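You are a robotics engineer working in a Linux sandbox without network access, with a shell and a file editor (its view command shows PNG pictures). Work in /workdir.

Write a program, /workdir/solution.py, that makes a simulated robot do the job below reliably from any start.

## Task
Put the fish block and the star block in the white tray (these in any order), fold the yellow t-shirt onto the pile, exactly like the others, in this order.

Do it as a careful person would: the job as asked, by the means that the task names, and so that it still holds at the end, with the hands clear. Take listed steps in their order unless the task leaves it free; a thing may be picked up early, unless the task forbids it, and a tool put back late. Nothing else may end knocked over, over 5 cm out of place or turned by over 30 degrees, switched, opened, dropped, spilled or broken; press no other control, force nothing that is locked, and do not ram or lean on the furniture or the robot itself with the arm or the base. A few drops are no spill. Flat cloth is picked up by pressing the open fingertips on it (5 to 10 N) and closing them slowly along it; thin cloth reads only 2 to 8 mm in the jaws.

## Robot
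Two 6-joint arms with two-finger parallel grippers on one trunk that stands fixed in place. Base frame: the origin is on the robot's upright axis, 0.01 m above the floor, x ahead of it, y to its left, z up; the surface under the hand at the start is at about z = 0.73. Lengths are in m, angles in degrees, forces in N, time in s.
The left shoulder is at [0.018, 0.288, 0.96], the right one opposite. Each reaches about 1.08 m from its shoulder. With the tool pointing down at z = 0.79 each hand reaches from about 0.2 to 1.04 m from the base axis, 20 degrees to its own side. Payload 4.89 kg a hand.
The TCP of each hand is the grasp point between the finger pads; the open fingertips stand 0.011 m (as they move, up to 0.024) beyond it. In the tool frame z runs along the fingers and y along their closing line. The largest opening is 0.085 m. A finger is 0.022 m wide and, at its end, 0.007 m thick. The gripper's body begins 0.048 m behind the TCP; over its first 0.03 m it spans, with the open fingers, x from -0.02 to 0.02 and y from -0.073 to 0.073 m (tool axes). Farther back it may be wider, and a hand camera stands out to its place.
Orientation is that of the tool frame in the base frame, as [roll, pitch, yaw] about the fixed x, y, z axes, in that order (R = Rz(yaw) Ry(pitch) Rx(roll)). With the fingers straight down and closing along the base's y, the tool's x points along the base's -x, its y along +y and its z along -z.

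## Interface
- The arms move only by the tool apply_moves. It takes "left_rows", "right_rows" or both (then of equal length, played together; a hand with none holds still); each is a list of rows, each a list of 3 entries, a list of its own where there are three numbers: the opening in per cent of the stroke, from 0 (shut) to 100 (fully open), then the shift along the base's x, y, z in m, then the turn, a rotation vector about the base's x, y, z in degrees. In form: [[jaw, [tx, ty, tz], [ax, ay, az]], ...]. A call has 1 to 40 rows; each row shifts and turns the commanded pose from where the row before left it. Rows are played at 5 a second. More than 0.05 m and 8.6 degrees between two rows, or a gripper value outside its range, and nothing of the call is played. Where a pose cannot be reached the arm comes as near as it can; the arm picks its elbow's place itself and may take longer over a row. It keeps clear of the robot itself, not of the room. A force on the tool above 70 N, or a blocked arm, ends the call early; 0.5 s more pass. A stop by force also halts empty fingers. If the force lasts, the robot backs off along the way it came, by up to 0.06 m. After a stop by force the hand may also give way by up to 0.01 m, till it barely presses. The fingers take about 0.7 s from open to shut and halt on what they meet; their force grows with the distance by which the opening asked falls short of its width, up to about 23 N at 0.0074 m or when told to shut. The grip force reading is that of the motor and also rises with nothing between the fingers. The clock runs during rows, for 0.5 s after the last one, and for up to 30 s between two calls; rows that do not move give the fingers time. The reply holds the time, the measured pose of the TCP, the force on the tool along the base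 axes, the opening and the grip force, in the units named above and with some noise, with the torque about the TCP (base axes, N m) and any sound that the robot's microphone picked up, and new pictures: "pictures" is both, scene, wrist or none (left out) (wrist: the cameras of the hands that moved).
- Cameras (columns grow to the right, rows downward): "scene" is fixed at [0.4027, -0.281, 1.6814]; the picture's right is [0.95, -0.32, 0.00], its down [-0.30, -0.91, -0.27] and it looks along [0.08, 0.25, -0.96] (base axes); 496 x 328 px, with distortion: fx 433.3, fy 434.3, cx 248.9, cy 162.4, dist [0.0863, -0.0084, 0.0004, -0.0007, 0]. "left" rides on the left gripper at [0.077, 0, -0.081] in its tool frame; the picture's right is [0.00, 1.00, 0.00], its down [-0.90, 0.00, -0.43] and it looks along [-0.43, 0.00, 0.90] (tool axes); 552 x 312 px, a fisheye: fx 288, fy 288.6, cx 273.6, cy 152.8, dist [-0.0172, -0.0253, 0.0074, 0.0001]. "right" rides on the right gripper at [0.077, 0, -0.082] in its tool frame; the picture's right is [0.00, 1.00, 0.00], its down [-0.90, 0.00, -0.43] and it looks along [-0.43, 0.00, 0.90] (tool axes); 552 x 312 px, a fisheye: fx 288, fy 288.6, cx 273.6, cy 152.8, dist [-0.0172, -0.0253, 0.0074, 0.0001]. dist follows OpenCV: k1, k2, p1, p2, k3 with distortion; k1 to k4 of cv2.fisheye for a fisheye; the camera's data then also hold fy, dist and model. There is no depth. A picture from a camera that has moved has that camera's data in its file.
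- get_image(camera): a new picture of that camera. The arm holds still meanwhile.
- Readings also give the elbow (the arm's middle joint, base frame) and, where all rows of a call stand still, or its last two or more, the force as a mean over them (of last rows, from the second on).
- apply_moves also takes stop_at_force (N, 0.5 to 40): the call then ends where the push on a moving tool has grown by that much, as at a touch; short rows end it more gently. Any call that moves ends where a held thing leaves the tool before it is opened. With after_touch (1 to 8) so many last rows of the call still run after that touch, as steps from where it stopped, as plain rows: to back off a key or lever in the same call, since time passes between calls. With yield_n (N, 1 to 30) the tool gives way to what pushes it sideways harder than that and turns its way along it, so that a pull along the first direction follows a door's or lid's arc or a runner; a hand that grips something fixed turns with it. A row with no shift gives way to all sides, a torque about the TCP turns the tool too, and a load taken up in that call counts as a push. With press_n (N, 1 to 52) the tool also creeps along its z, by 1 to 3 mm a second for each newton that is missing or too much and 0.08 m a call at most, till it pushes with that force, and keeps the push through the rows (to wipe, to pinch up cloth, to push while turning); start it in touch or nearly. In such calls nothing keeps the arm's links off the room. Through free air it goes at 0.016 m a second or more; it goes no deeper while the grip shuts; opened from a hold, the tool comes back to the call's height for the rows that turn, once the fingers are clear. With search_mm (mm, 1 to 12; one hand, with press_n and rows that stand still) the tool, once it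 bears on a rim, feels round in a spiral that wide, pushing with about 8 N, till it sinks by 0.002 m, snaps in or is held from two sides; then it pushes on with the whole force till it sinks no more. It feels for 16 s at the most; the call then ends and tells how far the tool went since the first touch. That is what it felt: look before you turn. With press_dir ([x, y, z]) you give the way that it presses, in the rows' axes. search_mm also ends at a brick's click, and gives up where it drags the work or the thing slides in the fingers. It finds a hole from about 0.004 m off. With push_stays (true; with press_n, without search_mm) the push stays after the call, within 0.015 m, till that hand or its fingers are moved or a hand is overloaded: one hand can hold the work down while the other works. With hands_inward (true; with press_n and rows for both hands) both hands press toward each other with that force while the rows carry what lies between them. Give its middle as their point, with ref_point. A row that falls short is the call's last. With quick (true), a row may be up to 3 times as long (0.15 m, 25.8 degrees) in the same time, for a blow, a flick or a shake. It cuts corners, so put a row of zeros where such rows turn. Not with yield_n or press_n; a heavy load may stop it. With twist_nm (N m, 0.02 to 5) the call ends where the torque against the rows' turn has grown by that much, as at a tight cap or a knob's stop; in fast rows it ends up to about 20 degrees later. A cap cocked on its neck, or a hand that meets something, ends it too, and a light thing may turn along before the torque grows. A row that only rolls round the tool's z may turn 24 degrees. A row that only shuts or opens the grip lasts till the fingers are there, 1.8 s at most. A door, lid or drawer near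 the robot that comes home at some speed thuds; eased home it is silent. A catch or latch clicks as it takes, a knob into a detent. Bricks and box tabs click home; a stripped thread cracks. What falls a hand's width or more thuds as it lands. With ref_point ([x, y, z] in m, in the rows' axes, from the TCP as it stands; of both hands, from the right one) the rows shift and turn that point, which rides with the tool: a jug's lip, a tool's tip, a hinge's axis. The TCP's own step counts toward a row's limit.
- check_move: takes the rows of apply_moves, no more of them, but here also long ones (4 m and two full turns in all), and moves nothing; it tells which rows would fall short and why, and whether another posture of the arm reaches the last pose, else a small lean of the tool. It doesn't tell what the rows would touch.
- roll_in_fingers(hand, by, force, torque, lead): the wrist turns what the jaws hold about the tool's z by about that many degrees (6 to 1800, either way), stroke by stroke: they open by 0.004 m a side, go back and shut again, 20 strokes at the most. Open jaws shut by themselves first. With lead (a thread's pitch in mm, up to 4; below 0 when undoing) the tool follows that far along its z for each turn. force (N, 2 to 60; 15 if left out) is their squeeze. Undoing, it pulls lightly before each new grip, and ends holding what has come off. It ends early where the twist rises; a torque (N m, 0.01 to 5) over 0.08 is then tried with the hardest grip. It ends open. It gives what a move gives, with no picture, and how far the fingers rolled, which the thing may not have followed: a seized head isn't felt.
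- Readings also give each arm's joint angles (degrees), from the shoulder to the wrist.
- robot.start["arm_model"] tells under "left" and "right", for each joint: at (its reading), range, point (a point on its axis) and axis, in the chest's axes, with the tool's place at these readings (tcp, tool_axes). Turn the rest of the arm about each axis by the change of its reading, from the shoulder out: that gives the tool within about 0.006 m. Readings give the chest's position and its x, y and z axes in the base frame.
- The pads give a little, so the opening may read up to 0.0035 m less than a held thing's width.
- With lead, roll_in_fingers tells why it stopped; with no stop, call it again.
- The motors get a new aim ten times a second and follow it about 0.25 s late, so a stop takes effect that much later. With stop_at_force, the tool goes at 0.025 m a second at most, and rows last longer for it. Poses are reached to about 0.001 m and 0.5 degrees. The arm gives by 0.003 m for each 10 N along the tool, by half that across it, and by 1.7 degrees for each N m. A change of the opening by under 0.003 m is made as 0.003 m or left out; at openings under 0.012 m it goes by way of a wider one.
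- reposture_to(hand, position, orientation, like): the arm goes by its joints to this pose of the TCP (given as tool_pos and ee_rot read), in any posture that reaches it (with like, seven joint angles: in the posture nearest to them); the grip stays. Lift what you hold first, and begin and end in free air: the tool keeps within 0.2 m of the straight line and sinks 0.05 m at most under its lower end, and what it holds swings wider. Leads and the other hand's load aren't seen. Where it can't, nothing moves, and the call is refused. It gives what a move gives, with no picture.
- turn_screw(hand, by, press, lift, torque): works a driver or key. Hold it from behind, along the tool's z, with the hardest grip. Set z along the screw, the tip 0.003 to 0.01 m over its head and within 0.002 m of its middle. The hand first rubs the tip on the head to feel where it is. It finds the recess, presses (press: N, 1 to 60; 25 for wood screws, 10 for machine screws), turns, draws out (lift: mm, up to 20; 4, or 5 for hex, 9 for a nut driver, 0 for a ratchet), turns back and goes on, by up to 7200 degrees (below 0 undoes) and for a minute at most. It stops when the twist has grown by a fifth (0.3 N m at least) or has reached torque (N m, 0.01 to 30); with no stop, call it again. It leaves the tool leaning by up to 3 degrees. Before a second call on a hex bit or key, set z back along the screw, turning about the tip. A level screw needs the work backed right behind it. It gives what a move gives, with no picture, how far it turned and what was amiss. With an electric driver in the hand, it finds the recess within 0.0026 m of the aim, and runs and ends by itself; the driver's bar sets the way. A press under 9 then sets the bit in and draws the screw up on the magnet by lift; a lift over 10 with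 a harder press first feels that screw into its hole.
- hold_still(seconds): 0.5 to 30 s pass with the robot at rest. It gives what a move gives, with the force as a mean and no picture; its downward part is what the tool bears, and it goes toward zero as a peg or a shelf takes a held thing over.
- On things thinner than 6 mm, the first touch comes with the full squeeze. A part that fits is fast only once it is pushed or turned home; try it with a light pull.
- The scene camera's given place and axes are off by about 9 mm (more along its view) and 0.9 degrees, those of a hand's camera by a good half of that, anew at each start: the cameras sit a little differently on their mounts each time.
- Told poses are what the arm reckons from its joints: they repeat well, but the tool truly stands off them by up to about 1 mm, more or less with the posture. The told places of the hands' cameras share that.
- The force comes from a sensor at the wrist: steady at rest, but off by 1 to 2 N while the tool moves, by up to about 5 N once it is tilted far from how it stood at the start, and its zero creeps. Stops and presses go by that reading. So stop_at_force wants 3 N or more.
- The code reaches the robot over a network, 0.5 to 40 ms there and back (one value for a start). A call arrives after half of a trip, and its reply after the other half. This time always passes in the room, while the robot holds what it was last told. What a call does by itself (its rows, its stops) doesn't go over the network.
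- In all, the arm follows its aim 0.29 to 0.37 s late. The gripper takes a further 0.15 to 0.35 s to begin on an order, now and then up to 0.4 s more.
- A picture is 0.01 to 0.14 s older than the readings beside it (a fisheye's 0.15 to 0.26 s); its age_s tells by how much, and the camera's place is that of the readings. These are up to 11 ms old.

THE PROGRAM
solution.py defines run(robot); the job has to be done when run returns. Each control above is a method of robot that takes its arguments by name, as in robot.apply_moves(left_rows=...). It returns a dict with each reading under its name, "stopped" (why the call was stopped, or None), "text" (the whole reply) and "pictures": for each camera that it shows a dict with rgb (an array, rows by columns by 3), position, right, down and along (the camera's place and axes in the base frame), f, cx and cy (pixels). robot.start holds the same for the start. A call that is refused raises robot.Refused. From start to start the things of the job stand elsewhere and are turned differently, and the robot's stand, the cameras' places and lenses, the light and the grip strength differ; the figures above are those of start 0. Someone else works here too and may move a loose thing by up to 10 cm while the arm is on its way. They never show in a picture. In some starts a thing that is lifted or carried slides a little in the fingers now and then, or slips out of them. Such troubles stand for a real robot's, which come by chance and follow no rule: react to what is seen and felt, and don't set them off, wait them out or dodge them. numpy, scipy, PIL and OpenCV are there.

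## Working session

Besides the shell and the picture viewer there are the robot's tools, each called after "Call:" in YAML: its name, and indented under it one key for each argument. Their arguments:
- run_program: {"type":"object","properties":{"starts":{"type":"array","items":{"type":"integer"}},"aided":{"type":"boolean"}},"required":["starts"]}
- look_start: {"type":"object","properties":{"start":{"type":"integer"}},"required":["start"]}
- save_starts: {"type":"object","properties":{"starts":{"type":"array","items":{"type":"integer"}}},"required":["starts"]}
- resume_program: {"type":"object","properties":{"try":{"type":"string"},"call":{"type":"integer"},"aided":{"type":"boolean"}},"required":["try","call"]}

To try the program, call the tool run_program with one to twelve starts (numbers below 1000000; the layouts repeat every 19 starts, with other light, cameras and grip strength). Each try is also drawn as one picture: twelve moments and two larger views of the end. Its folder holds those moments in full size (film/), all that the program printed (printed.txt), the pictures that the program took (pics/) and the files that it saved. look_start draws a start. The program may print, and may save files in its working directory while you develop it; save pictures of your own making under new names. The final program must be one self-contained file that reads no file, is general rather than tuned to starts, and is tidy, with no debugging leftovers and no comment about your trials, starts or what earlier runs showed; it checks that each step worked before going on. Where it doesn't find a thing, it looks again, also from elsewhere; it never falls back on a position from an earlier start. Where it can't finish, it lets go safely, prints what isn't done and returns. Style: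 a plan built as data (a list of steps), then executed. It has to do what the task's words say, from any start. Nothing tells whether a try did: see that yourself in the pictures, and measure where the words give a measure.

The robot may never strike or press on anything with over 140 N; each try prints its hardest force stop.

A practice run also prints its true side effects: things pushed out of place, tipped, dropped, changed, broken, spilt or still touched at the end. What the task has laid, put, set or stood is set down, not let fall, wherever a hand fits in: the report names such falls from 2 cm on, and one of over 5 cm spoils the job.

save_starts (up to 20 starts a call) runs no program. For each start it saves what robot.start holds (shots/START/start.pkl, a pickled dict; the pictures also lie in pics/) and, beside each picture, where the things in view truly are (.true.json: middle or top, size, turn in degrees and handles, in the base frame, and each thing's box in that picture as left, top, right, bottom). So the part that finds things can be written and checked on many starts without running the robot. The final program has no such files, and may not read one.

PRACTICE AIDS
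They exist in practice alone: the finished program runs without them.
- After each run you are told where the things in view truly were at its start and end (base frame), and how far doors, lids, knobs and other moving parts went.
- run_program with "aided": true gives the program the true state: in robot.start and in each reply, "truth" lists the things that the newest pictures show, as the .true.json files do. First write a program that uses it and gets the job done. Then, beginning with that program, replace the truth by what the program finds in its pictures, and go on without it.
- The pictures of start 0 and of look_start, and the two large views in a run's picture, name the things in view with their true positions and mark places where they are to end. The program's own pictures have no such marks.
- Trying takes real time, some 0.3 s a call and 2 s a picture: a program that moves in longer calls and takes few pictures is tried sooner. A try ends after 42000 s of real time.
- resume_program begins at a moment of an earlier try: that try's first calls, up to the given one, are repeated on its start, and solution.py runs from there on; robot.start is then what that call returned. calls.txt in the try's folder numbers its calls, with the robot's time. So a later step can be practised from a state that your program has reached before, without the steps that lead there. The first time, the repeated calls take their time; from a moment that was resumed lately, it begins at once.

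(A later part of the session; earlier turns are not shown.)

```bash
cd /workdir && wc -l src/*.py && ls
```

```text
  418 src/a_arm.py
  355 src/b_see.py
  317 src/c_plan.py
  352 src/d_job.py
   49 src/e0.py
  100 src/e1.py
   16 src/e2.py
   36 src/e3.py
   13 src/g1.py
   21 src/v1.py
   48 src/x_dev.py
 1725 total
__pycache__
base.py
cal.pkl
cam.py
cr.py
e.py
ed.py
fake.py
fit.py
kin.py
lg.sh
lib.py
maps.py
mk.sh
mo.py
mont.py
ov.py
pics
runs
shots
solution.py
src
st.py
start0
t1.py
t10.py
t11.py
t12.py
t13.py
t2.py
t3.py
t4.py
t5.py
t6.py
t7.py
t8.py
t9.py
tints.npy
tr.py
tr2.py
view
worlds.pkl
worlds.py
```

```bash
cd /workdir && cat src/a_arm.py
```

```text
"""Put two blocks in the white tray, then fold the yellow t-shirt onto its pile.

A hand's pose is the array [x, y, z, tilt_x, tilt_y, yaw, jaw]: the place of the
fingertips, the way the fingers point off the vertical (degrees), the turn about
them (degrees; at 0 they close along y) and the opening (per cent).
"""
import itertools
from dataclasses import dataclass

import cv2
import numpy as np
from scipy import ndimage, optimize, stats
from scipy.spatial.transform import Rotation

HANDS = ("left", "right")
OTHER = {"left": "right", "right": "left"}
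INWARD = {"left": -1.0, "right": 1.0}
ARM_AXIS = {"left": np.array([0.06, 0.42, 0.96]), "right": np.array([0.06, -0.42, 0.96])}
UPPER_ARM, FOREARM = 0.425, 0.392
EASY_STRETCH, FULL_STRETCH, LEAST_STRETCH = 0.803, 0.815, 0.18
CAMERA, CAMERA_SLANT = np.array([0.077, 0.0, -0.081]), 25.5
IMPOSSIBLE = 1000.0
UP = np.array([0.0, 0.0, 1.0])
XY, Z, TILT, YAW, JAW = slice(0, 2), 2, slice(3, 5), 5, 6


class Trouble(Exception):
    """A step cannot be done, or did not work."""


# ---------------------------------------------------------------- geometry

def length(v):
    return np.linalg.norm(v, axis=-1)


def unit(v):
    v = np.asarray(v, float)
    return v / (length(v)[..., None] + 1e-12)


def heading(angle):
    return np.stack([np.cos(np.radians(angle)), np.sin(np.radians(angle))], -1)


def bearing(v):
    return np.degrees(np.arctan2(v[..., 1], v[..., 0]))


def wrap(angle, period=360.0):
    return (angle + period / 2) % period - period / 2


@dataclass
class Frame:
    """A place and a direction on the table, or an array of them."""
    origin: np.ndarray
    angle: float

    @property
    def axes(self):
        return heading(np.add.outer(self.angle, [0.0, 90.0]))

    @property
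    def pivot(self):
        return self.origin[..., None, :] if np.ndim(self.angle) else self.origin

    def at(self, local):
        return self.pivot + np.asarray(local, float) @ self.axes

    def local(self, points):
        return (np.asarray(points, float) - self.pivot) @ np.swapaxes(self.axes, -1, -2)

    def outside(self, size, points):
        """How far the points lie outside a rectangle of this size round the frame."""
        return (abs(self.local(points)) - np.asarray(size) / 2).max(-1)


def rectangle(size, count=2):
    """Points along the edges of a rectangle round the origin, so many to an edge."""
    grid = np.array(list(itertools.product(np.linspace(-0.5, 0.5, count), repeat=2)))
    return grid[abs(grid).max(-1) == 0.5] * size


def pose(xy, z, tilt=(0.0, 0.0), yaw=0.0, jaw=0.0):
    return np.array([xy[0], xy[1], z, tilt[0], tilt[1], yaw, jaw], float)


def altered(poses, up=0.0, jaw=None):
    poses = np.array(poses, float)
    poses[..., Z] += up
    if jaw is not None:
        poses[..., JAW] = jaw
    return poses


def tool_frame(poses):
    """The TCP's place and the tool's axes at these poses."""
    q = np.reshape(poses, (-1, 7))
    tilt = Rotation.from_rotvec(np.c_[q[:, 4], -q[:, 3], np.zeros(len(q))], degrees=True)
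    spin = Rotation.from_rotvec(np.outer(q[:, YAW], UP), degrees=True)
    axes = (tilt * spin).as_matrix() * [-1.0, 1.0, -1.0]
    finger = 0.024 - 0.013 * (np.clip(q[:, JAW], 0, 100) / 100) ** 2.2
    tcp = q[:, :3] - axes[:, :, 2] * finger[:, None]
    tcp[:, Z] += 0.009 * abs(axes[:, 2, 0]) + (0.000425 * q[:, JAW] + 0.005) * abs(axes[:, 2, 1])
    shape = np.shape(poses)[:-1]
    return tcp.reshape(shape + (3,)), axes.reshape(shape + (3, 3))


def pose_of_tool(hand, tcp, axes, jaw):
    """The inverse of tool_frame, with the yaw that this hand's wrist can take."""
    tilt = unit(axes[:2, 2]) * np.degrees(np.arccos(np.clip(-axes[2, 2], -1, 1)))
    upright = Rotation.from_rotvec([-tilt[1], tilt[0], 0], degrees=True).as_matrix() @ axes
    ahead = bearing(tcp - ARM_AXIS[hand])
    result = pose(tcp, tcp[Z], tilt, ahead + wrap(bearing(-upright[:, 0]) - ahead), jaw)
    result[:3] += tcp - tool_frame(result)[0]
    return result


# ---------------------------------------------------------------- the arms

class Posture:
    """How an arm stands at the given poses of its hand."""

    RADII = np.array([0.055, 0.04, 0.04, 0.04, 0.04, 0.02, 0.014, 0.022])

    def __init__(self, hand, poses):
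        self.hand = hand
        self.jaw = np.asarray(poses)[..., JAW, None]
        self.tcp, self.axes = tool_frame(poses)
        self.wrist = self.tcp - 0.242 * self.axes[..., 2]
        out = (self.wrist - ARM_AXIS[hand])[..., XY]
        swing = bearing(out) - INWARD[hand] * np.degrees(np.arcsin(np.minimum(1, 0.134 / length(out))))
        self.ahead = np.concatenate([heading(swing), np.zeros(np.shape(swing) + (1,))], -1)
        across = np.cross(UP, self.ahead)
        self.inward = INWARD[hand] * across
        self.link = unit(np.cross(self.axes[..., 2], across))
        self.forearm_end = self.wrist - 0.1 * self.link - 0.127 * self.inward
        self.stretch = length(self.forearm_end - ARM_AXIS[hand])

    def possible(self):
        """Within the joints' ranges and clear of the trunk."""
        roll = np.degrees(np.arccos(np.clip(-(self.axes[..., 0] * self.link).sum(-1), -1, 1)))
        return ((self.stretch < FULL_STRETCH) & (self.stretch > LEAST_STRETCH)
                & (roll < 168) & (self.tcp[..., 0] > 0.28))

    def capsules(self):
        """The ends of the rods that stand for elbow, forearm, wrist, gripper and camera."""
        x, y, z = np.moveaxis(self.axes, -1, 0)
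        span = self.forearm_end - ARM_AXIS[self.hand]
        bend = (self.stretch ** 2 + UPPER_ARM ** 2 - FOREARM ** 2) / (2 * UPPER_ARM * self.stretch)
        rise = np.arctan2(span[..., Z], (span * self.ahead).sum(-1)) + np.arccos(np.clip(bend, -1, 1))
        elbow = ARM_AXIS[self.hand] + UPPER_ARM * (np.cos(rise)[..., None] * self.ahead
                                                   + np.sin(rise)[..., None] * UP)
        knuckles, tips, camera = self.tcp - 0.07 * z, self.tcp + 0.005 * z, self.tcp + 0.077 * x - 0.09 * z
        rods = [(elbow + 0.147 * self.inward, elbow - 0.003 * self.inward),
                (elbow, self.forearm_end),
                (self.forearm_end - 0.02 * self.inward, self.forearm_end + 0.12 * self.inward),
                (self.wrist - 0.12 * self.link, self.wrist),
                (self.wrist - 0.02 * z, self.tcp - 0.1 * z),
                (knuckles - 0.05 * y, knuckles + 0.05 * y),
                (tips - 0.000425 * self.jaw * y, tips + 0.000425 * self.jaw * y),
                (camera, camera - 0.02 * z)]
        return np.stack([rod[0] for rod in rods], -2), np.stack([rod[1] for rod in rods], -2)


def segment_distance(a, b, c, d):
    u, v, w = b - a, d - c, a - c
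    uu, uv, vv, uw, vw = [(p * q).sum(-1) + 1e-12 for p, q in ((u, u), (u, v), (v, v), (u, w), (v, w))]
    s = np.clip((uv * vw - vv * uw) / (uu * vv - uv * uv + 1e-14), 0, 1)
    t = np.clip((uv * s + vw) / vv, 0, 1)
    s = np.clip((uv * t - uw) / uu, 0, 1)
    return length(w + s[..., None] * u - t[..., None] * v)


def arm_gap(poses):
    """The free space between the two arms; poses holds those of both hands."""
    a, b = (end[..., :, None, :] for end in Posture("left", poses["left"]).capsules())
    c, d = (end[..., None, :, :] for end in Posture("right", poses["right"]).capsules())
    return (segment_distance(a, b, c, d) - Posture.RADII[:, None] - Posture.RADII).min((-1, -2))


def keep_apart(tracks):
    """Whether the arms stay clear of each other all the way along these tracks."""
    between = {hand: np.linspace(track[:-1], track[1:], 5) for hand, track in tracks.items()}
    return len(tracks) == 1 or arm_gap(between).min() > 0.008


def within_reach(hand, poses, most=60.0, stretch=EASY_STRETCH):
    """The poses with the fingers pointed outward as far as the arm needs to get there."""
    poses = np.asarray(poses, float)
    extra = np.arange(0.0, most + 1, 2.0)
    outward = unit(poses[..., XY] - ARM_AXIS[hand][XY])
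    trials = np.repeat(poses[..., None, :], len(extra), -2)
    trials[..., TILT] += extra[:, None] * outward[..., None, :]
    best = np.maximum(Posture(hand, trials).stretch, stretch).argmin(-1)
    return np.take_along_axis(trials, np.asarray(best)[..., None, None], -2)[..., 0, :]


def hand_options(hand, track, partner, closing, floor):
    """The best ways (costs, tracks) for one hand to hold itself along a track."""
    leans = np.array([0.0] if partner is None else [0.0, 8.0, 16.0, 26.0])
    leaning = np.repeat(track[None], len(leans), 0)
    if partner is not None:
        leaning[..., TILT] += leans[:, None, None] * unit(partner[:, XY] - track[:, XY])
    leaning = within_reach(hand, leaning)
    ahead = bearing(track[:, XY] - ARM_AXIS[hand][XY])
    yaws = np.ravel(np.add.outer(closing, [90.0, -90.0]))
    middle = (ahead - track[:, YAW]).mean()
    trials = np.repeat(leaning[:, None], len(yaws), 1)
    trials[..., YAW] += (middle + wrap(yaws - middle))[:, None]
    arm = Posture(hand, trials)
    twist = abs(trials[..., YAW] - ahead).max(-1)
    camera = (arm.tcp + arm.axes @ CAMERA)[..., Z].min(-1) - floor
    slant = length(trials[..., TILT] - track[:, TILT]) * np.where(track[:, Z] > floor + 0.15, 0.4, 1.0)
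    cost = (slant[..., 0] ** 2 / 60 + slant.max(-1) ** 2 / 100 + 200 * arm.axes[..., 0, 2, 1] ** 2
            + twist / 40 + IMPOSSIBLE * (~arm.possible().all(-1) | (twist > 160) | (camera < 0.04)))
    order = cost.argsort(-1)[:, :8]
    rows = np.arange(len(leans))[:, None]
    return cost[rows, order].ravel(), trials[rows, order].reshape(-1, len(track), 7)


@dataclass
class Stroke:
    """Tracks of fingertips, one for each hand used, from taking hold to letting go.

    The tracks' yaws are turns from the first pose on; closing lists, for each
    track, the directions in which the fingers may close at that pose.
    """
    tracks: list
    closing: list
    speed: float = 0.12
    jaw: float = 45.0

    def assigned(self, floor, hands=None):
        """The cost of the best sharing among the hands, and each hand's poses."""
        tracks = np.asarray(self.tracks, float)
        partners = tracks[::-1] if len(tracks) == 2 else [None]
        best = (IMPOSSIBLE, None)
        for order in [hands] if hands else itertools.permutations(HANDS, len(tracks)):
            costs, ways = zip(*[hand_options(*each, floor) for each in zip(order, tracks, partners, self.closing)])
            if sum(cost.min() for cost in costs) >= best[0]:
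                continue
            total = costs[0]
            if len(tracks) == 2:
                first, second = [np.concatenate([way, altered(way[:, [0, -1]], 0.07)], 1) for way in ways]
                gap = arm_gap({order[0]: first[:, None], order[1]: second[None]}).min(-1)
                total = total[:, None] + costs[1] + 600 * np.maximum(0.025 - gap, 0) + IMPOSSIBLE * (gap < 0.008)
            for pick in zip(*np.unravel_index(total.argsort(None)[:20], total.shape)):
                poses = {hand: way[k] for hand, way, k in zip(order, ways, pick)}
                if total[pick] < best[0] and keep_apart(poses):
                    best = (total[pick], poses)
        return best


def viewing_poses(hand, now, target, height, aims, twists):
    """The cost and the poses from which a hand's camera sees the target from as nearly above as it can.

    aims: how far below the picture's middle the target lies at each pose, in degrees.
    """
    out = target[XY] - ARM_AXIS[hand][XY]
    yaws = sorted(bearing(out) + np.array(twists), key=lambda yaw: 2 * abs(yaw - now[YAW]) + abs(yaw - bearing(out)))
    for back in (0.0, 0.03, -0.05, 0.06, -0.1, 0.1, 0.15, -0.15, 0.2, 0.26, 0.33, 0.4, 0.5, 0.65, 0.8):
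        eye = target + np.r_[-back * unit(out), height]
        sight = unit(target - eye)
        for yaw in yaws:
            x = -np.r_[heading(yaw), 0.0]
            x = unit(x - sight * (x @ sight))
            nods = Rotation.from_rotvec(np.outer(CAMERA_SLANT + np.array(aims), [0, 1, 0]), degrees=True).as_matrix()
            poses = np.array([pose_of_tool(hand, eye - axes @ CAMERA, axes, 100.0)
                              for axes in np.column_stack([x, np.cross(sight, x), sight]) @ nods])
            arm = Posture(hand, poses)
            if arm.possible().all() and 0.24 < arm.stretch.min() and arm.stretch.max() < 0.805:
                return 5 * abs(back) + length(out), poses
    return IMPOSSIBLE, []


def stations(tracks):
    """Tracks by hand as a list of stations, each with one pose for every hand."""
    return [dict(zip(tracks, poses)) for poses in zip(*tracks.values())]


class Arms:
    """Moves the hands through poses."""

    def __init__(self, robot):
        self.robot = robot
        self.reply = robot.start
        self.now = {hand: self.measured(hand, min(100.0, self.width(hand) / 0.00085)) for hand in HANDS}

    def width(self, hand):
        return self.reply[hand + "_width"]

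    def force(self, hand):
        return np.array(self.reply[hand + "_contact_force"])

    def measured(self, hand, jaw):
        axes = Rotation.from_euler("xyz", self.reply[hand + "_ee_rot"], degrees=True).as_matrix()
        return pose_of_tool(hand, np.array(self.reply[hand + "_tool_pos"]), axes, jaw)

    def sampled(self, route, speed, spin):
        """Both hands' poses, one for each row, from where they are along a list of stations."""
        path = {hand: [self.now[hand]] for hand in HANDS}
        for station in route:
            steps = {hand: station.get(hand, path[hand][-1]) - path[hand][-1] for hand in HANDS}
            seconds = max(max(length(step[:3]) / station.get("speed", speed),
                              (length(step[TILT]) + abs(step[YAW])) / spin) for step in steps.values())
            count = max(station.get("rows", 1), int(np.ceil(5 * seconds)))
            for hand, step in steps.items():
                path[hand].extend(path[hand][-1] + np.outer(np.arange(1, count + 1) / count, step))
        return {hand: np.array(poses) for hand, poses in path.items()}

    def fitted(self, route, speed, spin):
        path = self.sampled(route, speed, spin)
        for hand in HANDS:
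            if any(hand in station for station in route):
                path[hand][1:] = within_reach(hand, path[hand][1:], 30.0, FULL_STRETCH - 0.001)
        return path

    def is_clear(self, route):
        path = self.fitted(route, 0.15, 40.0)
        gap = arm_gap(path)
        moving = [hand for hand in HANDS if any(hand in station for station in route)]
        return (gap[1:].min() > min(0.007, gap[0] - 0.002)
                and all(Posture(hand, path[hand][1:]).possible().all() for hand in moving))

    def move(self, route, speed=0.22, spin=42.0, **options):
        """Play a list of stations; tells whether the hands got to its end."""
        path = self.fitted(route, speed, spin)
        hands = [hand for hand in HANDS if any(hand in station for station in route)]
        rows = {}
        for hand in hands:
            tcp, axes = tool_frame(path[hand])
            shifts = np.diff(tcp, axis=0)
            turns = Rotation.from_matrix(axes[1:] @ axes[:-1].transpose(0, 2, 1)).as_rotvec(degrees=True)
            if length(shifts).max() > 0.0499 or length(turns).max() > 8.59:
                options["quick"] = True
            jaws = np.clip(path[hand][1:, JAW], 0, 100).round(3)
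            rows[hand] = [list(row) for row in zip(jaws.tolist(), shifts.round(6).tolist(), turns.round(4).tolist())]
        total = len(rows[hands[0]])
        for first in range(0, total, 40):
            self.reply = self.robot.apply_moves(
                **{hand + "_rows": rows[hand][first:first + 40] for hand in hands}, **options)
            cut_short = bool(self.reply["stopped"]) or "out of reach" in self.reply["text"]
            for hand in hands:
                aim = path[hand][min(first + 40, total)]
                reached = self.measured(hand, aim[JAW])
                astray = cut_short or "press_n" in options or length(reached[:3] - aim[:3]) > 0.005
                self.now[hand] = reached if astray else aim
            if cut_short:
                return False
        return True

    def follow(self, route, speed):
        """Play a list of stations; where that is cut short, go on with those beyond the nearest."""
        while route and not self.move(route, speed, 60.0):
            misses = [sum(length(q[:3] - self.now[hand][:3]) for hand, q in station.items()) for station in route]
            route = route[np.argmin(misses) + 1:]

    def here(self, hands, up=0.0, jaw=None):
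        return {hand: altered(self.now[hand], up, jaw) for hand in hands}

    def pinch(self, hands):
        """Press the open fingertips on the cloth and shut them along it."""
        shut = {}
        for hand in hands:
            tcp, axes = tool_frame(self.now[hand])
            shut[hand] = pose_of_tool(hand, tcp + 0.0002 * axes[:, 0], axes, 0.0)
        self.move([{**self.here(hands), "rows": 2}, shut, {"rows": 2}], press_n=7)

    def let_go(self, hands, jaw, up):
        opened, raised = self.here(hands, 0.001, jaw), self.here(hands, up, jaw)
        for _ in range(3):
            if self.move([opened, {"rows": 3}, raised]):
                return

    def rest_pose(self, hand, z, out=0.7):
        return pose((0.45, -out * INWARD[hand]), z, jaw=self.now[hand][JAW])

    def go(self, goal, height, speed=0.5, wait=0):
        """Travel to the goal poses by a way that is this high at least; speed is that of the last stretch."""
        route = self.route_to(goal, height) or self.route_to(goal, height - 0.045)
        if not route:
            raise Trouble("the arms are in each other's way")
        if not self.move(route + [{**goal, "speed": speed}] + [{}] * wait, 0.5, 100.0):
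            raise Trouble("an arm was held up on its way")

    def route_to(self, goal, height):
        """A way to above the goal poses that keeps the arms apart, or None."""
        def raised(poses):
            return {hand: within_reach(hand, altered(q, max(0.0, height - q[Z])), 30.0, FULL_STRETCH - 0.004)
                    for hand, q in poses.items()}

        def drawn_back(hand, way):
            q = start[hand].copy()
            q[XY] += way * unit(self.rest_pose(hand, 0.0, 0.5)[XY] - q[XY])
            return q

        def detours(origin):
            yield []
            yield from ([{hand: end[hand]}] for hand in goal)
            for share, out in itertools.product((0.3, 0.6, 1.0), (0.4, 0.7)):
                aside = {hand: q + share * (self.rest_pose(hand, q[Z], out) - q) for hand, q in origin.items()}
                yield [aside]
                for hand in goal:
                    yield [{OTHER[hand]: aside[OTHER[hand]]}, {hand: end[hand]}]
                    yield [aside, {hand: end[hand]}]

        start, end = raised(self.now), raised(goal)
        lift = {hand: q for hand, q in start.items() if q[Z] > self.now[hand][Z] + 0.002}
        escapes = [{hand: drawn_back(hand, way) for hand in hands}
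                   for way in (0.1, 0.3) for hands in (HANDS, HANDS[:1], HANDS[1:])]
        for escape in [{}] + escapes:
            for detour in detours({**start, **escape}):
                route = [station for station in (lift, escape, *detour, end) if station]
                if self.is_clear(route + [goal]):
                    return route
        return None
```

```bash
cd /workdir && cat src/b_see.py
```

```text
# ---------------------------------------------------------------- pictures

class View:
    """A hand camera's picture; mount is the camera's shift and turn off its told place."""

    def __init__(self, picture, mount):
        self.picture = picture
        self.set_mount(mount)
        rgb = cv2.GaussianBlur(picture["rgb"].astype(np.float32), (0, 0), 0.7) + 4
        self.brightness = rgb[..., 1]
        self.red, self.blue = np.log(rgb[..., 0] / rgb[..., 1]), np.log(rgb[..., 2] / rgb[..., 1])
        self.warmth = self.red - self.blue
        rows, columns = np.indices(self.red.shape)
        aside, below = abs(columns - picture["cx"]) / picture["f"], (rows - picture["cy"]) / picture["f"]
        grey = ndimage.binary_opening((abs(self.warmth) < 0.18) | (self.brightness < 60), iterations=2)
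        self.fingers = ((below > np.maximum(0.07, 0.9 * (aside - 0.42))) & (aside > 0.24)
                        & ndimage.binary_dilation(grey, iterations=7))

    def set_mount(self, mount):
        axes = np.column_stack([self.picture[key] for key in ("right", "down", "along")])
        self.place = self.picture["position"] + axes @ mount[:3]
        self.axes = axes @ Rotation.from_rotvec(mount[3:], degrees=True).as_matrix()

    def project(self, points):
        ray = (points - self.place) @ self.axes
        angle = np.minimum(np.arctan2(length(ray[..., XY]), ray[..., Z]), 1.3)
        radius = angle * np.polyval(np.r_[self.picture["dist"][3::-1], 1.0], angle ** 2)
        return (unit(ray[..., XY]) * radius[..., None] * [self.picture["f"], self.picture["fy"]]
                + [self.picture["cx"], self.picture["cy"]])

    def colour(self, name):
        """For each pixel, from 0 to 1, how surely it has this colour."""
        red, blue = self.red, self.blue
        margins = {"yellow": (-0.52 - blue, red + 0.12, 0.45 - red),
                   "red": (red - 0.5, blue + 0.5),
                   "blue": (blue - 0.22, -0.15 - red),
                   "green": (-0.28 - red, 0.0 - blue)}[name]
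        return np.clip(0.5 + 5 * np.min(margins, 0), 0, 1) * (self.brightness > 18)

    def plain_warmth(self):
        """The warmth of what has no strong colour: wood is warm, trays and floor are not."""
        strong = sum(self.colour(name) for name in ("yellow", "red", "blue", "green")) > 0.02
        return np.where(ndimage.binary_dilation(strong, iterations=2), np.nan, self.warmth)

    def wood(self):
        warm = (self.warmth > 0.12) & (self.warmth < 0.6)
        if not warm.any():
            return warm
        bright = np.percentile(self.brightness[warm], 70)
        usual = np.median(self.warmth[warm & (self.brightness >= bright)])
        return (abs(self.warmth - usual - 0.04) < 0.15) & (self.brightness > 0.62 * bright)

    def sample(self, field, points, z):
        """The field's values where these points are seen; not a number where they are hidden."""
        pixels = self.project(np.dstack([points, np.full(points.shape[:2], z)])).astype(np.float32)
        return cv2.remap(np.where(self.fingers, np.nan, field).astype(np.float32), pixels, None,
                         cv2.INTER_LINEAR, borderMode=cv2.BORDER_CONSTANT, borderValue=np.nan)


class Patch:
    """A square grid of places round a frame's origin."""

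    def __init__(self, frame, half, step):
        ticks = step * np.arange(-round(half / step), round(half / step) + 1)
        self.step = step
        self.local = np.stack(np.meshgrid(ticks, ticks, indexing="ij"), -1)
        self.points = frame.at(self.local)

    def seen(self, views, field, z):
        """The mean over the views of field(view) at height z."""
        values = np.array([view.sample(field(view), self.points, z) for view in views])
        count = np.isfinite(values).sum(0)
        return np.where(count > 0, np.nansum(values, 0) / np.maximum(count, 1), np.nan)

    def coloured(self, views, name, z):
        return self.seen(views, lambda view: view.colour(name), z) > 0.5

    def blobs(self, mask, least_area):
        """The mask's pieces of at least this area, holes filled, the largest first."""
        labels, _ = ndimage.label(ndimage.binary_opening(ndimage.binary_fill_holes(mask), np.ones((3, 3))))
        areas = np.bincount(labels.ravel())[1:] * self.step ** 2
        return [labels == k + 1 for k in np.argsort(-areas) if areas[k] >= least_area]


def enclosing_box(points):
    """The frame and the size of the smallest rectangle round the points."""
    centre, size, angle = cv2.minAreaRect((1000 * points).astype(np.float32))
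    return Frame(np.array(centre) / 1000, angle), np.array(size) / 1000


def hull(points):
    """Points along the convex outline of these."""
    corners = cv2.approxPolyDP(cv2.convexHull(points.astype(np.float32)), 0.003, True)[:, 0].astype(float)
    return np.linspace(corners, np.roll(corners, 1, 0), 3, endpoint=False).reshape(-1, 2)


class Table:
    """The table's top: its height, and the rectangle at whose edges bright wood ends."""

    def __init__(self, views, z):
        self.z = z
        self.patch = Patch(Frame(np.array([0.7, 0.0]), 0.0), 1.25, 0.005)
        places, falls, backing = [], [], 0
        for view in views:
            shade = view.sample(np.log(view.brightness) + 2 * np.clip(view.warmth, 0, 0.25), self.patch.points, z)
            wood = ndimage.binary_opening(view.sample(view.wood(), self.patch.points, z) > 0.5, iterations=3)
            fall = -np.nan_to_num(np.stack(np.gradient(shade), -1))
            edge = (length(fall) > 0.04) & ndimage.binary_dilation(wood, iterations=4)
            places.append(self.patch.points[edge])
            falls.append(fall[edge])
            backing += np.where(wood, 1, -2) * np.isfinite(shade)
        places, falls, top = np.concatenate(places), np.concatenate(falls), self.patch.points[backing >= 2][::20]
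        if len(top) < 100:
            raise Trouble("the table is not to be seen")
        ticks = np.arange(-2.5, 2.5, 0.004)
        votes = []
        for angle in range(360):
            offsets = places @ heading(angle)
            fits = (abs(wrap(bearing(falls) - angle)) < 12) & (offsets > np.percentile(top @ heading(angle), 75))
            votes.append(np.histogram(offsets[fits], ticks, weights=np.minimum(length(falls[fits]), 0.15))[0])
        votes = ndimage.gaussian_filter1d(votes, 2.5, axis=1)
        sides = votes.max(1).reshape(4, 90).sum(0).argmax() + np.arange(0, 360, 90)
        self.normals, self.offsets = -heading(sides), -ticks[votes[sides].argmax(1)]

    def margin(self, points):
        """How far inside the outline the points lie."""
        return (points @ self.normals.T - self.offsets).min(-1)


# ---------------------------------------------------------------- blocks and trays

BLOCK_SIDE, BLOCK_HEIGHT = 0.046, 0.028
BLOCK_COLOURS = {"fish": "blue", "star": "red", "boat": "green"}
WHITE_TRAY, STOCK_TRAY, RIM_HEIGHT = np.array([0.168, 0.148]), np.array([0.25, 0.21]), 0.011
PILE, PILE_HEIGHT = np.array([0.199, 0.18]), 0.044


def find_block(views, table, name, near=None):
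    """The block's frame, or None; near narrows the search to a finer one round a place."""
    patch = table.patch if near is None else Patch(Frame(near, 0.0), 0.2, 0.001)
    for view in sorted(views, key=lambda view: view.axes[Z, Z]):
        sureness = view.colour(BLOCK_COLOURS[name])
        solid = ndimage.binary_erosion(ndimage.binary_fill_holes(ndimage.binary_closing(sureness > 0.3, iterations=4)))
        top, foot = [view.sample(np.maximum(sureness, solid), patch.points, table.z + up) > 0.5
                     for up in (BLOCK_HEIGHT + 0.001, 0.005)]
        for blob in patch.blobs(top & foot, 0.0008):
            frame, size = enclosing_box(patch.points[blob])
            around = frame.origin + 0.036 * heading(np.arange(0.0, 360.0, 15.0))[None]
            cloth = view.sample(view.colour("yellow"), around, table.z + BLOCK_HEIGHT)
            if (size.min() > 0.02 and size.max() < 0.065 and table.margin(frame.origin) > 0.01
                    and np.mean(cloth < 0.5) > 0.7):
                return frame
    return None


def find_emblem(view, name, guess):
    """The pixel at the middle of the white picture on a block near a guessed point, or None."""
    sureness = view.colour(BLOCK_COLOURS[name])
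    labels, count = ndimage.label(sureness > 0.5)
    expected, side = view.project(guess), view.picture["f"] * BLOCK_SIDE / length(guess - view.place)
    for k in np.flatnonzero(np.bincount(labels.ravel())[1:] > 0.35 * side ** 2) + 1:
        face = ndimage.binary_fill_holes(ndimage.binary_closing(labels == k))
        emblem = ndimage.binary_erosion(face) & (labels != k)
        if emblem.sum() > 0.1 * side ** 2 and not view.fingers[emblem].any():
            pixel = np.array(ndimage.center_of_mass(emblem))[::-1]
            if length(pixel - expected) < side:
                return pixel
    return None


def calibrate(views, blocks, z):
    """The cameras' mounts for which all views of the blocks agree, and the worst miss in pixels.

    views: by hand; blocks: rough places by name.
    """
    names = list(blocks)
    sightings = [(side, view, k, find_emblem(view, name, np.r_[blocks[name], z + BLOCK_HEIGHT]))
                 for side, hand in enumerate(HANDS) for view in views[hand] for k, name in enumerate(names)]
    sightings = [each for each in sightings if each[-1] is not None]
    guess = np.r_[np.zeros(12), np.ravel([blocks[name] for name in names])]
    doubt = np.r_[np.tile([0.004] * 3 + [0.4] * 3, 2), np.full(len(guess) - 12, 0.05)]

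    def misses(x):
        for side, view, k, pixel in sightings:
            view.set_mount(x[6 * side:6 * side + 6])
            yield view.project(np.r_[x[12 + 2 * k:14 + 2 * k], z + BLOCK_HEIGHT]) - pixel

    x = optimize.least_squares(lambda x: np.r_[np.ravel(list(misses(x))) / 0.25, (x - guess) / doubt],
                               guess, x_scale=doubt, loss="soft_l1", f_scale=2.0).x
    enough = all(sum(each[0] == side for each in sightings) >= 5 for side in (0, 1))
    worst = length(np.array(list(misses(x)))).max() if enough else np.inf
    return dict(zip(HANDS, x[:12].reshape(2, 6))), worst


def best_rectangle(field, guess, size, spread, band):
    """The rectangle's frame with the greatest fall of field(patch) from inside its edges to outside."""
    def search(frame, turns, spread, step):
        patch = Patch(frame, length(size) / 2 + band + spread, step)
        values = field(patch).astype(np.float32)
        middle = len(values) // 2
        layers = np.dstack([np.nan_to_num(values), np.isfinite(values)]).astype(np.float32)
        best = (-np.inf, frame)
        for turn in turns:
            turned = cv2.warpAffine(layers, cv2.getRotationMatrix2D((middle, middle), -turn, 1), values.shape)
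            small, exact, large = [
                cv2.boxFilter(turned, -1, tuple(2 * round((side / 2 + grow) / step - 0.5) + 1 for side in size[::-1]),
                              normalize=False) for grow in (-band, 0.0, band)]
            inner, outer = exact - small, large - exact
            score = inner[..., 0] - outer[..., 0]
            score[length(patch.local) > spread] = -np.inf
            at = np.unravel_index(score.argmax(), score.shape)
            if score[at] > best[0]:
                turned_frame = Frame(frame.origin, frame.angle + turn)
                best = (score[at], Frame(turned_frame.at(patch.local[at]), turned_frame.angle))
        return best[0] * step ** 2 / (4 * size.sum() * band), best[1]

    rough = search(Frame(guess, 0.0), np.arange(-90.0, 90.0, 3.0), spread, 0.003)[1]
    return search(rough, np.arange(-3.5, 3.6, 0.5), 0.008, 0.001)


def find_tray(views, table, guess, size, spread):
    """The frame of a grey or white tray on the wood, its long side first; or None."""
    def greyness(patch):
        warmth = np.maximum(*[patch.seen(views, View.plain_warmth, table.z + up) for up in (0.0, RIM_HEIGHT)])
        warmth[table.margin(patch.points) < 0] = np.nan
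        if np.isnan(warmth).all():
            return warmth
        return np.clip((np.nanpercentile(warmth, 70) - 0.14 - warmth) / 0.08, -1, 1)

    score, frame = best_rectangle(greyness, guess, size, spread, 0.009)
    return frame if score > 0.35 else None


# ---------------------------------------------------------------- the shirts

SHIRT_LENGTH, SHIRT_WIDTH, CLOTH_STEP = 0.375, 0.288, 0.0015
HEAP_RADII = 0.001 * np.array([101, 86, 77, 70, 68, 70, 73, 85, 106, 107, 103, 103, 99, 81, 80, 81, 76, 73,
                               85, 100, 102, 97, 91, 78, 71, 76, 86, 84, 98, 106, 99, 90, 76, 87, 96, 104])
HEAP_CUFFS = np.array([[0.0115, 0.098], [0.0335, -0.092]])


def find_yellow_things(views, table):
    """Rough places of the pile, which shows its print, and of the loose shirt."""
    patch, z = table.patch, table.z + PILE_HEIGHT
    blobs = patch.blobs(np.any([patch.coloured([view], "yellow", z) for view in views], 0), 0.015)
    blobs = [blob for blob in blobs if table.margin(patch.points[blob].mean(0)) > 0][:2]
    if len(blobs) < 2:
        return None
    redness = np.nan_to_num([patch.seen([view], lambda view: view.red, z) for view in views]).max(0)
    blobs.sort(key=lambda blob: -np.sort(redness[ndimage.binary_erosion(blob, iterations=4)])[-8:].mean())
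    return [patch.points[blob].mean(0) for blob in blobs]


def find_cloth(views, guess, z, half=0.33):
    """Points that fill the outline of the yellow cloth nearest to a place, or None."""
    patch = Patch(Frame(guess, 0.0), half, CLOTH_STEP)
    pieces = [patch.points[blob] for blob in patch.blobs(patch.coloured(views, "yellow", z), 0.012)]
    return min(pieces, key=lambda points: length(points.mean(0) - guess), default=None)


def find_pile(views, table, guess):
    """The frames of the stock tray and of its top shirt, both directed to the collar; or None."""
    tray = find_tray(views, table, guess, STOCK_TRAY, 0.07)
    cloth = find_cloth(views, guess, table.z + PILE_HEIGHT - 0.01, 0.2)
    to_collar = print_direction(views, guess, table.z + PILE_HEIGHT)
    if tray is None or cloth is None or to_collar is None:
        return None
    tray = Frame(tray.origin, to_collar + wrap(tray.angle - to_collar, 180.0))
    return tray, Frame(tray.at(np.percentile(tray.local(cloth), [0.3, 99.7], 0).mean(0)), tray.angle)


def print_direction(views, middle, z):
    """The direction of a folded shirt's collar: its print runs from a blue fish to a green boat."""
    patch = Patch(Frame(middle, 0.0), 0.16, 0.002)
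    shirts = patch.blobs(patch.coloured(views, "yellow", z), 0.015)
    if not shirts:
        return None
    inside = ndimage.binary_erosion(ndimage.binary_closing(shirts[0], iterations=8), iterations=3)
    red, blue = patch.seen(views, lambda view: view.red, z), patch.seen(views, lambda view: view.blue, z)
    fish, boat = inside & (blue > 0.05) & (red < -0.05), inside & (red < -0.15) & (blue < -0.25)
    if min(fish.sum(), boat.sum()) < 8:
        return None
    return bearing(np.median(patch.points[boat], 0) - np.median(patch.points[fish], 0)) + 90


def find_cuffs(points):
    """Where to take a crumpled shirt by its sleeves; in an unfamiliar heap, at its farthest tips."""
    middle = points.mean(0)
    sectors = np.bincount(np.round(bearing(points - middle) / 10).astype(int) % 36, minlength=36)
    radii = CLOTH_STEP * np.sqrt(sectors * 36 / np.pi)
    spokes = np.arange(0, 360, 10)
    misfits = [abs(np.interp(spokes - turn, spokes, HEAP_RADII, period=360) - radii).mean() for turn in range(360)]
    if min(misfits) < 0.007:
        return Frame(middle, np.argmin(misfits)).at(HEAP_CUFFS)
    spans = points @ heading(spokes).T
    widest = spans[:, np.ptp(spans, axis=0).argmax()]
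    return np.array([points[widest > widest.max() - 0.018].mean(0), points[widest < widest.min() + 0.018].mean(0)])


def tips_toward(points, directions):
    """The cloth's tips that lie about in these directions from its middle."""
    out = points - points.mean(0)
    tips = points[(length(out) * (abs(wrap(bearing(out) - directions[:, None])) < 33)).argmax(-1)]
    return np.array([points[length(points - tip) < 0.02].mean(0) for tip in tips])


class Cloth:
    """The outline of cloth that lies flat, in a frame at the middle of its near end."""

    def __init__(self, points, angle, guides=(0.5, 0.5)):
        """guides: how much the left and the right edge count in squaring the frame with the cloth."""
        self.points = points
        self.area = len(points) * CLOTH_STEP ** 2
        self.set_frame(Frame(points.mean(0), angle))
        for _ in range(3):
            along = np.linspace(0.03, self.length - 0.03, 15)
            edges = np.array([[self.edge(each, side) for side in (1, -1)] for each in along])
            slope = stats.theilslopes(edges @ guides, along)[0]
            middle = np.median(edges.mean(-1) - slope * along)
            self.set_frame(Frame(self.frame.at([0.0, middle]), self.frame.angle + np.degrees(np.arctan(slope))))

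    def set_frame(self, frame):
        first, last = np.percentile(frame.local(self.points)[:, 0], [0.1, 99.5])
        self.frame, self.length = Frame(frame.at([first, 0.0]), frame.angle), last - first
        self.local = self.frame.local(self.points)

    def extreme(self, axis, where, side):
        off = abs(self.local[:, 1 - axis] - where)
        return side * (side * self.local[off < off.min() + 0.003, axis]).max()

    def edge(self, along, side):
        """How far across the left (side 1) or the right edge (side -1) lies."""
        return self.extreme(1, along, side)

    def end(self, across, side):
        """How far along the far (side 1) or the near end (side -1) lies."""
        return self.extreme(0, across, side)

    def width(self, along):
        return self.edge(along, 1) - self.edge(along, -1)

    def body_edge(self, side):
        return np.median([self.edge(along, side) for along in (0.2, 0.25, 0.3)])

    def far_corner(self, side):
        return self.local[(self.local @ [1.3, side]).argmax()]

    def shows_hem(self):
        along, across = self.far_corner(1) - self.far_corner(-1)
        return abs(along) < 0.07 and abs(across - SHIRT_WIDTH) < 0.06 and self.area > 0.6 * SHIRT_LENGTH * SHIRT_WIDTH

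    def is_flat(self):
        return self.length > 0.94 * SHIRT_LENGTH and self.area > 0.96 * SHIRT_LENGTH * SHIRT_WIDTH
```

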